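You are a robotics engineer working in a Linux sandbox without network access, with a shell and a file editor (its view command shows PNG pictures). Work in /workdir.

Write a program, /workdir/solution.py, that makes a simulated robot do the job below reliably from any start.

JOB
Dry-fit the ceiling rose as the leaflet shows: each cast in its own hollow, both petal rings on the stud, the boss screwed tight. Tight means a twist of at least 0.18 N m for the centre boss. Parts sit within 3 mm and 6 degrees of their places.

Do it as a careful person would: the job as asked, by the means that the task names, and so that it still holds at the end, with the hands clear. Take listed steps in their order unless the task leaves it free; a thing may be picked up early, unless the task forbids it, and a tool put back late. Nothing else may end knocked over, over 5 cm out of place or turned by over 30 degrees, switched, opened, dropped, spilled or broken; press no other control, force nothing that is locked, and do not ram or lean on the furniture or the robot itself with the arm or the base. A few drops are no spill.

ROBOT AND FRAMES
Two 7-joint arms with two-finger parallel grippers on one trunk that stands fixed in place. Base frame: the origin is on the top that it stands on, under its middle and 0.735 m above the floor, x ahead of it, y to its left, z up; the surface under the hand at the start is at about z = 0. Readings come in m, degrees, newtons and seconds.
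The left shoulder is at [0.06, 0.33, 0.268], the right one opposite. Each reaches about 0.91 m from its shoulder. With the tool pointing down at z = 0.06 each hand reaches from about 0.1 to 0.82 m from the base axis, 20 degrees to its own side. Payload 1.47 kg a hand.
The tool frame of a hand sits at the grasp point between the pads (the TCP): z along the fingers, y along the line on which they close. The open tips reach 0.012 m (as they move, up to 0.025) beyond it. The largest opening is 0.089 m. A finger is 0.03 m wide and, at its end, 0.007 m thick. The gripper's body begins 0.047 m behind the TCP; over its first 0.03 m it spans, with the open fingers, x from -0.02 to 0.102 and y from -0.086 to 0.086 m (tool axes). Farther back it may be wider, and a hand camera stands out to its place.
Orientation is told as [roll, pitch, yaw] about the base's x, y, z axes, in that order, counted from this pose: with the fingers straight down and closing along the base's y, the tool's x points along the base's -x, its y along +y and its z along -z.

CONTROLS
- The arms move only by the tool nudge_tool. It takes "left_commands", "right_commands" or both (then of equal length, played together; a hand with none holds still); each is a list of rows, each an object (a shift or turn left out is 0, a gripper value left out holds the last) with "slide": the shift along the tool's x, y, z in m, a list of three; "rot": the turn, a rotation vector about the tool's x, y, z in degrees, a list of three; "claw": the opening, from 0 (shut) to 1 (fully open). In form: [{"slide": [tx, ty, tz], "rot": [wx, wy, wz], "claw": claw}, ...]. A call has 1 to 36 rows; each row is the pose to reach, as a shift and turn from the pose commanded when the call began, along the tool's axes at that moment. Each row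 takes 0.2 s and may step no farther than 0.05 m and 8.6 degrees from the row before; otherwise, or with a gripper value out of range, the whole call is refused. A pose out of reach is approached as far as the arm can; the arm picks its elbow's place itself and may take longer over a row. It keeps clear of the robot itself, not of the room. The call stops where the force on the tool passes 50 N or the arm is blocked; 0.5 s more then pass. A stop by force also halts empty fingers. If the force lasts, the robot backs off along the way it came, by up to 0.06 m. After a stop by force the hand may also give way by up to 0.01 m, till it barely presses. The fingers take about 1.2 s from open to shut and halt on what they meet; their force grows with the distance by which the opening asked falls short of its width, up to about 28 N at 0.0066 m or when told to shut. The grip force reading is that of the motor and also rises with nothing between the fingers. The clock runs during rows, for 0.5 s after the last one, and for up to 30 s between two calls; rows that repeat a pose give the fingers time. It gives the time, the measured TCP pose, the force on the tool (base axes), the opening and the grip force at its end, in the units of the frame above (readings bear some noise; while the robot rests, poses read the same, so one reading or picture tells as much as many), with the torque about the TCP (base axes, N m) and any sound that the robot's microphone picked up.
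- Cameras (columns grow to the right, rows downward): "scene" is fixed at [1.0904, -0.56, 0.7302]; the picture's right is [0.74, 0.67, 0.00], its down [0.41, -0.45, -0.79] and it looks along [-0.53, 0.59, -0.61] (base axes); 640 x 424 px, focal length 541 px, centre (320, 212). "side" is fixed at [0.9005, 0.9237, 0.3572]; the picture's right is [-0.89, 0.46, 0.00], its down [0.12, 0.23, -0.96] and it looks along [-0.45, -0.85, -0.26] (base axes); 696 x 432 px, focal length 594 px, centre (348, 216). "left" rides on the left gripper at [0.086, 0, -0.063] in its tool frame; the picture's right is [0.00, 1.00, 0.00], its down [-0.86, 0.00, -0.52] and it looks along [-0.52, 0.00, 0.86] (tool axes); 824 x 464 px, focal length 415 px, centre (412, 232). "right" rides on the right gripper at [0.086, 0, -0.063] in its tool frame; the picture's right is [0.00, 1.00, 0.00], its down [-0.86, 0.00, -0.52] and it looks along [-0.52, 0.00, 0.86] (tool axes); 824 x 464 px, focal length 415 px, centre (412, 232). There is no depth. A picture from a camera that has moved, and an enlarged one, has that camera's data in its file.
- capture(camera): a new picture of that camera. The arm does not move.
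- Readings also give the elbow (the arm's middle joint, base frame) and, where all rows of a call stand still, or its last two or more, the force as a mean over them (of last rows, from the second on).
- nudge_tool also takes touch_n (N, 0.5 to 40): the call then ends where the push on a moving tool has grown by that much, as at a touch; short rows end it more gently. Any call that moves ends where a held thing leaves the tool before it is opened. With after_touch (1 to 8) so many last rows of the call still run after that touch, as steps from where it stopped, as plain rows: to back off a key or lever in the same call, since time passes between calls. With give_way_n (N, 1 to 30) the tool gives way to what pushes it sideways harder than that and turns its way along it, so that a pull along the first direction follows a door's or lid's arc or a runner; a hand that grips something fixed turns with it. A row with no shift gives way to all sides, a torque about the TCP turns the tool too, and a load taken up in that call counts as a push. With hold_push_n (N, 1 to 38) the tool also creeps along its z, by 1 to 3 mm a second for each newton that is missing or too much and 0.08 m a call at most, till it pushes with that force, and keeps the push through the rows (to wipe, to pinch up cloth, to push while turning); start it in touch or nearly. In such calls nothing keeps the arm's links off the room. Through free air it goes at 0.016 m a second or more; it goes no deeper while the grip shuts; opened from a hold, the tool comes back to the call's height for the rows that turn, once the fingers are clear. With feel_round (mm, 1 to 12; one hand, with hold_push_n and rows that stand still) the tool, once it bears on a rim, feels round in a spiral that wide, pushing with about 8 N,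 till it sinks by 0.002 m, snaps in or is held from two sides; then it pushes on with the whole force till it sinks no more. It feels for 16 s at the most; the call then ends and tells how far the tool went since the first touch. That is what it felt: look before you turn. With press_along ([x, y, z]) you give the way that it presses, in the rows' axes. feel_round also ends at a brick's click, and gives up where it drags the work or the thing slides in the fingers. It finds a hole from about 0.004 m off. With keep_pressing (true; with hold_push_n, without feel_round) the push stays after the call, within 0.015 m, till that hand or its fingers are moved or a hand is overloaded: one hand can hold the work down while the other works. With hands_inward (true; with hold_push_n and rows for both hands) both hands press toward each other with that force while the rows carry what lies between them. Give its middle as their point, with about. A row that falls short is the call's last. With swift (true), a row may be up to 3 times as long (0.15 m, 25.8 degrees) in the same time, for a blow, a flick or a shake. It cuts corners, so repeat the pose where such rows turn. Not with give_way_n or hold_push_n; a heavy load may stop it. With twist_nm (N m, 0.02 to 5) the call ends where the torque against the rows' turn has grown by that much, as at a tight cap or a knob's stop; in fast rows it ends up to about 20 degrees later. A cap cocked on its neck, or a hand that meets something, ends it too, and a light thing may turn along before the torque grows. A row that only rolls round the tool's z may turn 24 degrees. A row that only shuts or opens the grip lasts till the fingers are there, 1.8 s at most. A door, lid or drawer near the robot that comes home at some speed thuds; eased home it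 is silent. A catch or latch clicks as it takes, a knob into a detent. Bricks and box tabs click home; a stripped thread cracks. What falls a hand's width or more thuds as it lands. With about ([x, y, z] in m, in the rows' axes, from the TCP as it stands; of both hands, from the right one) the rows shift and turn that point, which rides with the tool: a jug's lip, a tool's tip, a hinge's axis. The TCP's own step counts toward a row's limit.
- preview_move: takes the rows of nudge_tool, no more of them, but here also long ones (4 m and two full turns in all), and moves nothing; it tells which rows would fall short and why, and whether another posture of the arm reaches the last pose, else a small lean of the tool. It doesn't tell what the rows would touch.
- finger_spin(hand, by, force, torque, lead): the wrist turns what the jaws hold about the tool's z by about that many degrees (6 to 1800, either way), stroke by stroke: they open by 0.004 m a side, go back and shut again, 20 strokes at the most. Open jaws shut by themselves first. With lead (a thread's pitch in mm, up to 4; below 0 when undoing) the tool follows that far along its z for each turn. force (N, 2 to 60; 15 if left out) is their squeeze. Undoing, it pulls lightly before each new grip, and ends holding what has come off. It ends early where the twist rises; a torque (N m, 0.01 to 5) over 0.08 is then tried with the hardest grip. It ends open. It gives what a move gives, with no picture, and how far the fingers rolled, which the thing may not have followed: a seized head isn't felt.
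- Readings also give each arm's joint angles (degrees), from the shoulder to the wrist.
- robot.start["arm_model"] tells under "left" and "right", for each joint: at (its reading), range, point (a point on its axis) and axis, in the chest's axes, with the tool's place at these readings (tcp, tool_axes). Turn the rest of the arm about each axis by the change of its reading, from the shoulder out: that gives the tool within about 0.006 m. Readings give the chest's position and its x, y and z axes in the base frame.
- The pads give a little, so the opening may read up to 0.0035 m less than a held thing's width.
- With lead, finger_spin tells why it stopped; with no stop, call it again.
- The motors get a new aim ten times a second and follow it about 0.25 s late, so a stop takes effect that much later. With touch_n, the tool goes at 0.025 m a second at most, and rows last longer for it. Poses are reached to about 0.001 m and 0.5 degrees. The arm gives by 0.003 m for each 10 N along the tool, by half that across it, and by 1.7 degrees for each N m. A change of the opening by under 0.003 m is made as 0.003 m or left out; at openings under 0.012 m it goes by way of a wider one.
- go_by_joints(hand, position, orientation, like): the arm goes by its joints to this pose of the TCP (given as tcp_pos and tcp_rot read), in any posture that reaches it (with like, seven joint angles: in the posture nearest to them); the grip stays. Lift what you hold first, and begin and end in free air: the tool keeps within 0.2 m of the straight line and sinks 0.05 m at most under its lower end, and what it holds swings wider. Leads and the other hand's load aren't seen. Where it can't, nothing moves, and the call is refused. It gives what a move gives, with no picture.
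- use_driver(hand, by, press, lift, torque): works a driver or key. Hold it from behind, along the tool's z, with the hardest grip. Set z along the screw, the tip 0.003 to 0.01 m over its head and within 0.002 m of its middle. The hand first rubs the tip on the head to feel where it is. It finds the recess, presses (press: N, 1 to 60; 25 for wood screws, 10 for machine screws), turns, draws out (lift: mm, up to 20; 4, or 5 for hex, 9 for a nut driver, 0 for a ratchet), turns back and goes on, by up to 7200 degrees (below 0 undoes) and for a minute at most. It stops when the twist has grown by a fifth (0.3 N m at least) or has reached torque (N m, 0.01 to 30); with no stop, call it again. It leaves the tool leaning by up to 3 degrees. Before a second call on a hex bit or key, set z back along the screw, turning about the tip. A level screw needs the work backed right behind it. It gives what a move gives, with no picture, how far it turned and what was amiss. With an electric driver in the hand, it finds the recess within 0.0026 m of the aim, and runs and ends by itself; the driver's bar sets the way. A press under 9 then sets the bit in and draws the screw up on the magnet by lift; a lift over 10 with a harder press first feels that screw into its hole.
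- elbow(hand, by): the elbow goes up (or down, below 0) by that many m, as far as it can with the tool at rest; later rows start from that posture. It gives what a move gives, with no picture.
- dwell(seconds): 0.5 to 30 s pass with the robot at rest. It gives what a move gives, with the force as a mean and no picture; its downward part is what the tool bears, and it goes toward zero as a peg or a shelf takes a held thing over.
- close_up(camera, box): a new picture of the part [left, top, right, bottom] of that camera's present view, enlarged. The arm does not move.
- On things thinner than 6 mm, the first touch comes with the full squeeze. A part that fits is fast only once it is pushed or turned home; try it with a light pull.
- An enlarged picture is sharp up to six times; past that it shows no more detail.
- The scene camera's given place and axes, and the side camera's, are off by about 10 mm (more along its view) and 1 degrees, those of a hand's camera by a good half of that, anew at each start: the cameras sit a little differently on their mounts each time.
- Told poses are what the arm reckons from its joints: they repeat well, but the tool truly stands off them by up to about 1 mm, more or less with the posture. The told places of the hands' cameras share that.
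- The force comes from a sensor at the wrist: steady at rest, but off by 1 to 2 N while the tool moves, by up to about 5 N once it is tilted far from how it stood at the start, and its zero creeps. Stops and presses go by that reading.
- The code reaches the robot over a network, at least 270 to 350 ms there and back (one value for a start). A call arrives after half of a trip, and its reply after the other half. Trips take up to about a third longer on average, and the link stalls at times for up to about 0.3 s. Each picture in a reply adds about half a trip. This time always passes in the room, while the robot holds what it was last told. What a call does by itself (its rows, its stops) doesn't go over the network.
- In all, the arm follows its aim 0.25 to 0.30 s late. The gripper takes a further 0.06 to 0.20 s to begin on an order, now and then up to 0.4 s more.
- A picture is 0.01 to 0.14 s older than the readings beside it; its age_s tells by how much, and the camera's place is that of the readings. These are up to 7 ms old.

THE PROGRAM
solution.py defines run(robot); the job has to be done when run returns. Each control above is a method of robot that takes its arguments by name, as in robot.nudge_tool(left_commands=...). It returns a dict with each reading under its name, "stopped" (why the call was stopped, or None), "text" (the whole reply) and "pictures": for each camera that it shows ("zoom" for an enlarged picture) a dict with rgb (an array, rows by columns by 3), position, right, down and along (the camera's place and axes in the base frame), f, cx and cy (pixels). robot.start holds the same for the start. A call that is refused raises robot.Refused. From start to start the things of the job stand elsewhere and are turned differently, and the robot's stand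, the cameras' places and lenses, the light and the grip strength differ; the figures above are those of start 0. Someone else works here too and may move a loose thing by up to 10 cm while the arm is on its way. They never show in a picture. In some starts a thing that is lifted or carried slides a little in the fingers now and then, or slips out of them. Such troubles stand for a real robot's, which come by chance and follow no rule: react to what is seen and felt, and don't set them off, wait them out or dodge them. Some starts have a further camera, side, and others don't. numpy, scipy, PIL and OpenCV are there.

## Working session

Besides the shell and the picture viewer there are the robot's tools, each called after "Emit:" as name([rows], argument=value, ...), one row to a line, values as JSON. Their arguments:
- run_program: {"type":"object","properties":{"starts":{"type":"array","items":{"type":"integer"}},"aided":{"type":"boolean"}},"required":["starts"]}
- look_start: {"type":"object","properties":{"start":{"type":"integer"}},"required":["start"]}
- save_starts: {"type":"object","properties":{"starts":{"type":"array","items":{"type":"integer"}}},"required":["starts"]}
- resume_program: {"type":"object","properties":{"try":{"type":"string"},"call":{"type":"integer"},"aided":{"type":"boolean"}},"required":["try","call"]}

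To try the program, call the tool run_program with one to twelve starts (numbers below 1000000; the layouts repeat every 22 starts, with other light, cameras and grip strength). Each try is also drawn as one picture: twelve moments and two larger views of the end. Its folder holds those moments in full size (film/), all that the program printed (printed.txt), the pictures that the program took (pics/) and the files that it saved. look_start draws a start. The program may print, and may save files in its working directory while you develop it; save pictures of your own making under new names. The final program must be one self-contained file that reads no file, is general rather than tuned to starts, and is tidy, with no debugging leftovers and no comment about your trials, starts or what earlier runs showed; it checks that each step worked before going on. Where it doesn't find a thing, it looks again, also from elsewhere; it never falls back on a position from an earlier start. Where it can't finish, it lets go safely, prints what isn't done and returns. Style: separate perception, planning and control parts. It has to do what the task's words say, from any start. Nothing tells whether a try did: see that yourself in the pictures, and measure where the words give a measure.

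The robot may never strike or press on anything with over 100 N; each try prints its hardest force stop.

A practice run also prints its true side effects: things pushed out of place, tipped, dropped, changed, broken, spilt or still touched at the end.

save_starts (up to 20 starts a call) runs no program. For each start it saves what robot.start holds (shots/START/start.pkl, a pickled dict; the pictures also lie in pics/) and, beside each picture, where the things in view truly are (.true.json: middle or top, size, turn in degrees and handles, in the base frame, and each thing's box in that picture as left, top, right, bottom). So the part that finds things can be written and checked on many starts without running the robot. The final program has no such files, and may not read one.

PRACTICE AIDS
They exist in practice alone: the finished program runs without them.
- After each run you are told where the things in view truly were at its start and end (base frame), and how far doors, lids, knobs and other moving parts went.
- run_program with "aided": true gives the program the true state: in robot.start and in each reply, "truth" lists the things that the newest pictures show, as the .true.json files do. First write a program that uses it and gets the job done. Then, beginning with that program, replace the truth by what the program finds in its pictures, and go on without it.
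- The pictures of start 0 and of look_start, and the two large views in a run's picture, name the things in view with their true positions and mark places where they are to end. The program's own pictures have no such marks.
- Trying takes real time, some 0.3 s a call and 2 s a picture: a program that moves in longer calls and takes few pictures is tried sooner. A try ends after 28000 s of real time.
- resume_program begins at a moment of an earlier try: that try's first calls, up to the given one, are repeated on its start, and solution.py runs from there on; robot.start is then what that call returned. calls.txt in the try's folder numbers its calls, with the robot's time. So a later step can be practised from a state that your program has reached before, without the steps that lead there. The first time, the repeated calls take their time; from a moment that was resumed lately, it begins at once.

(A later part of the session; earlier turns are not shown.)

View /workdir/view/end_040.png

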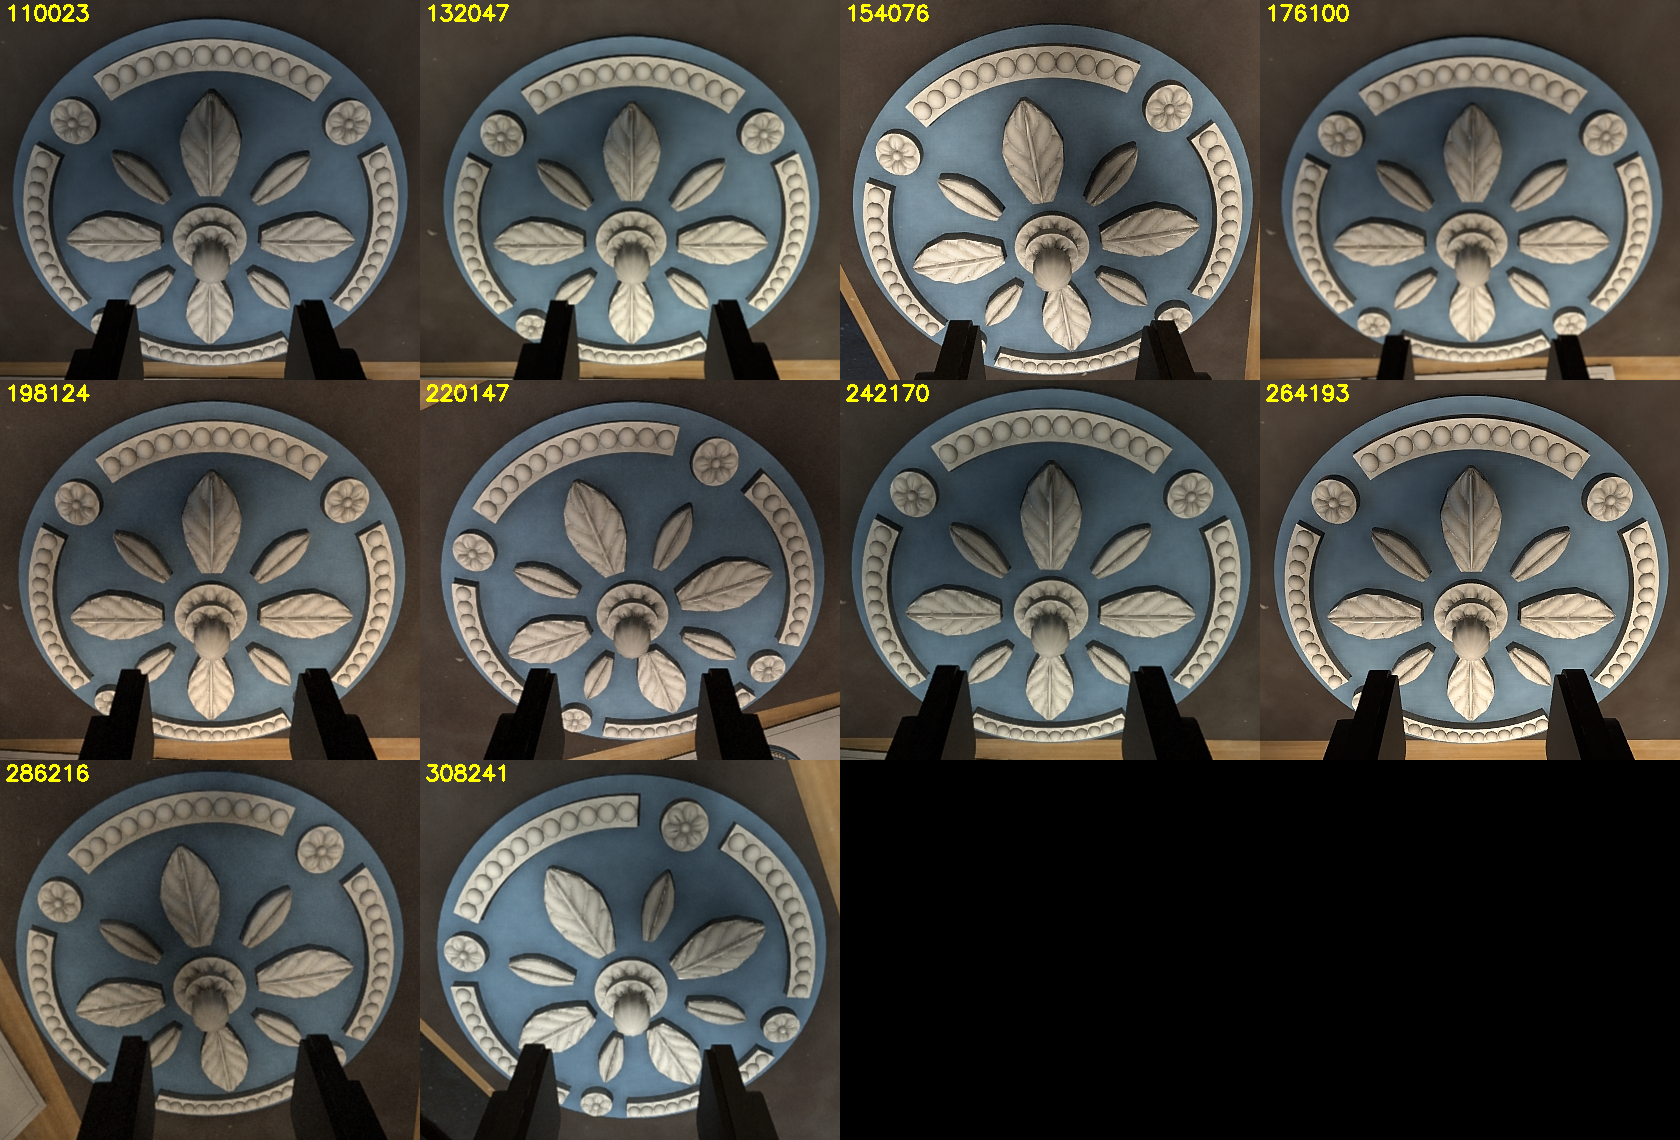

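View /workdir/runs/040_start242170/film.png

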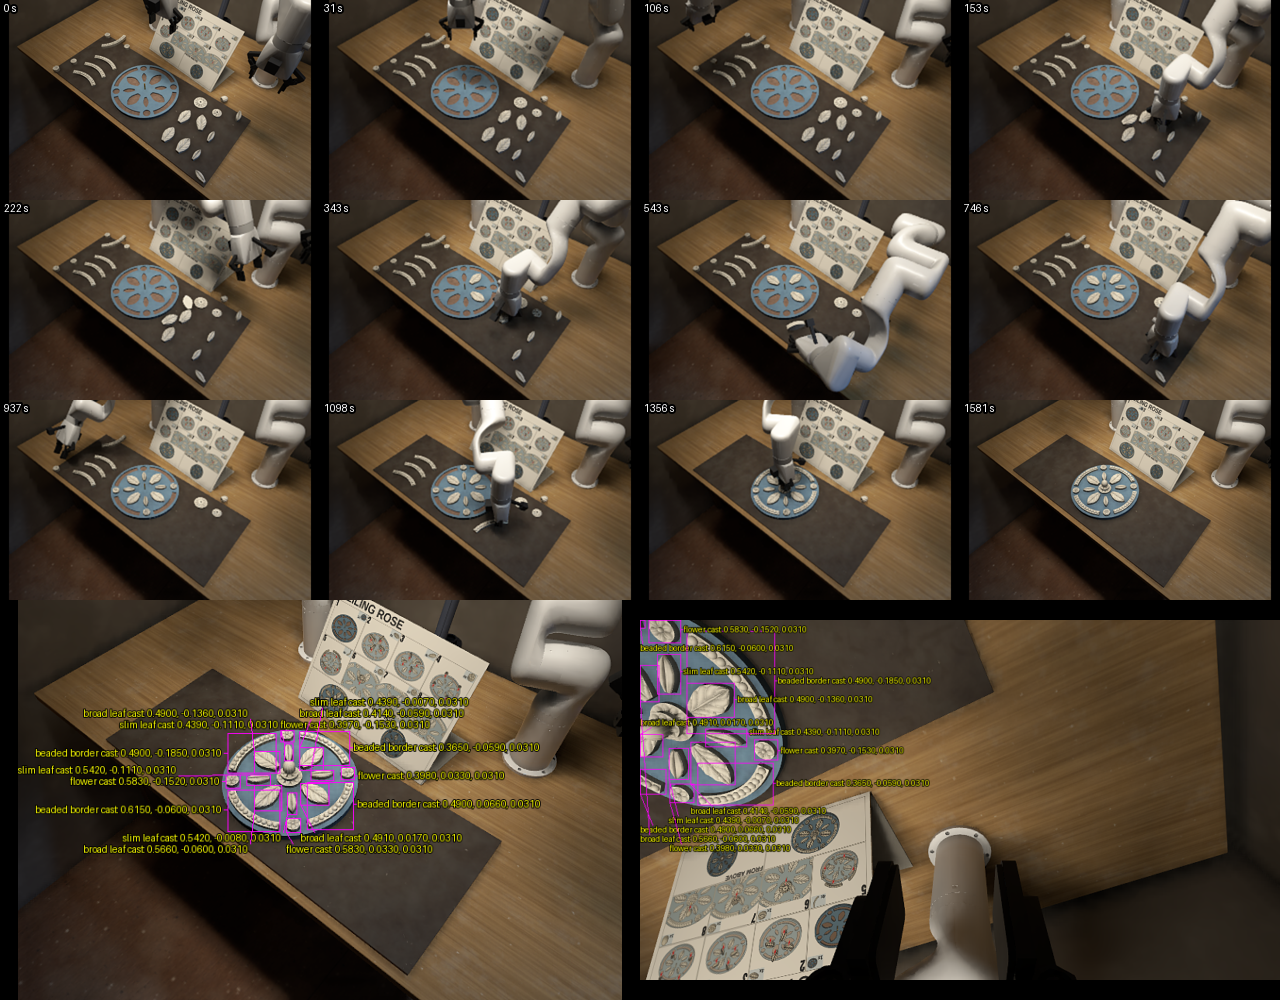

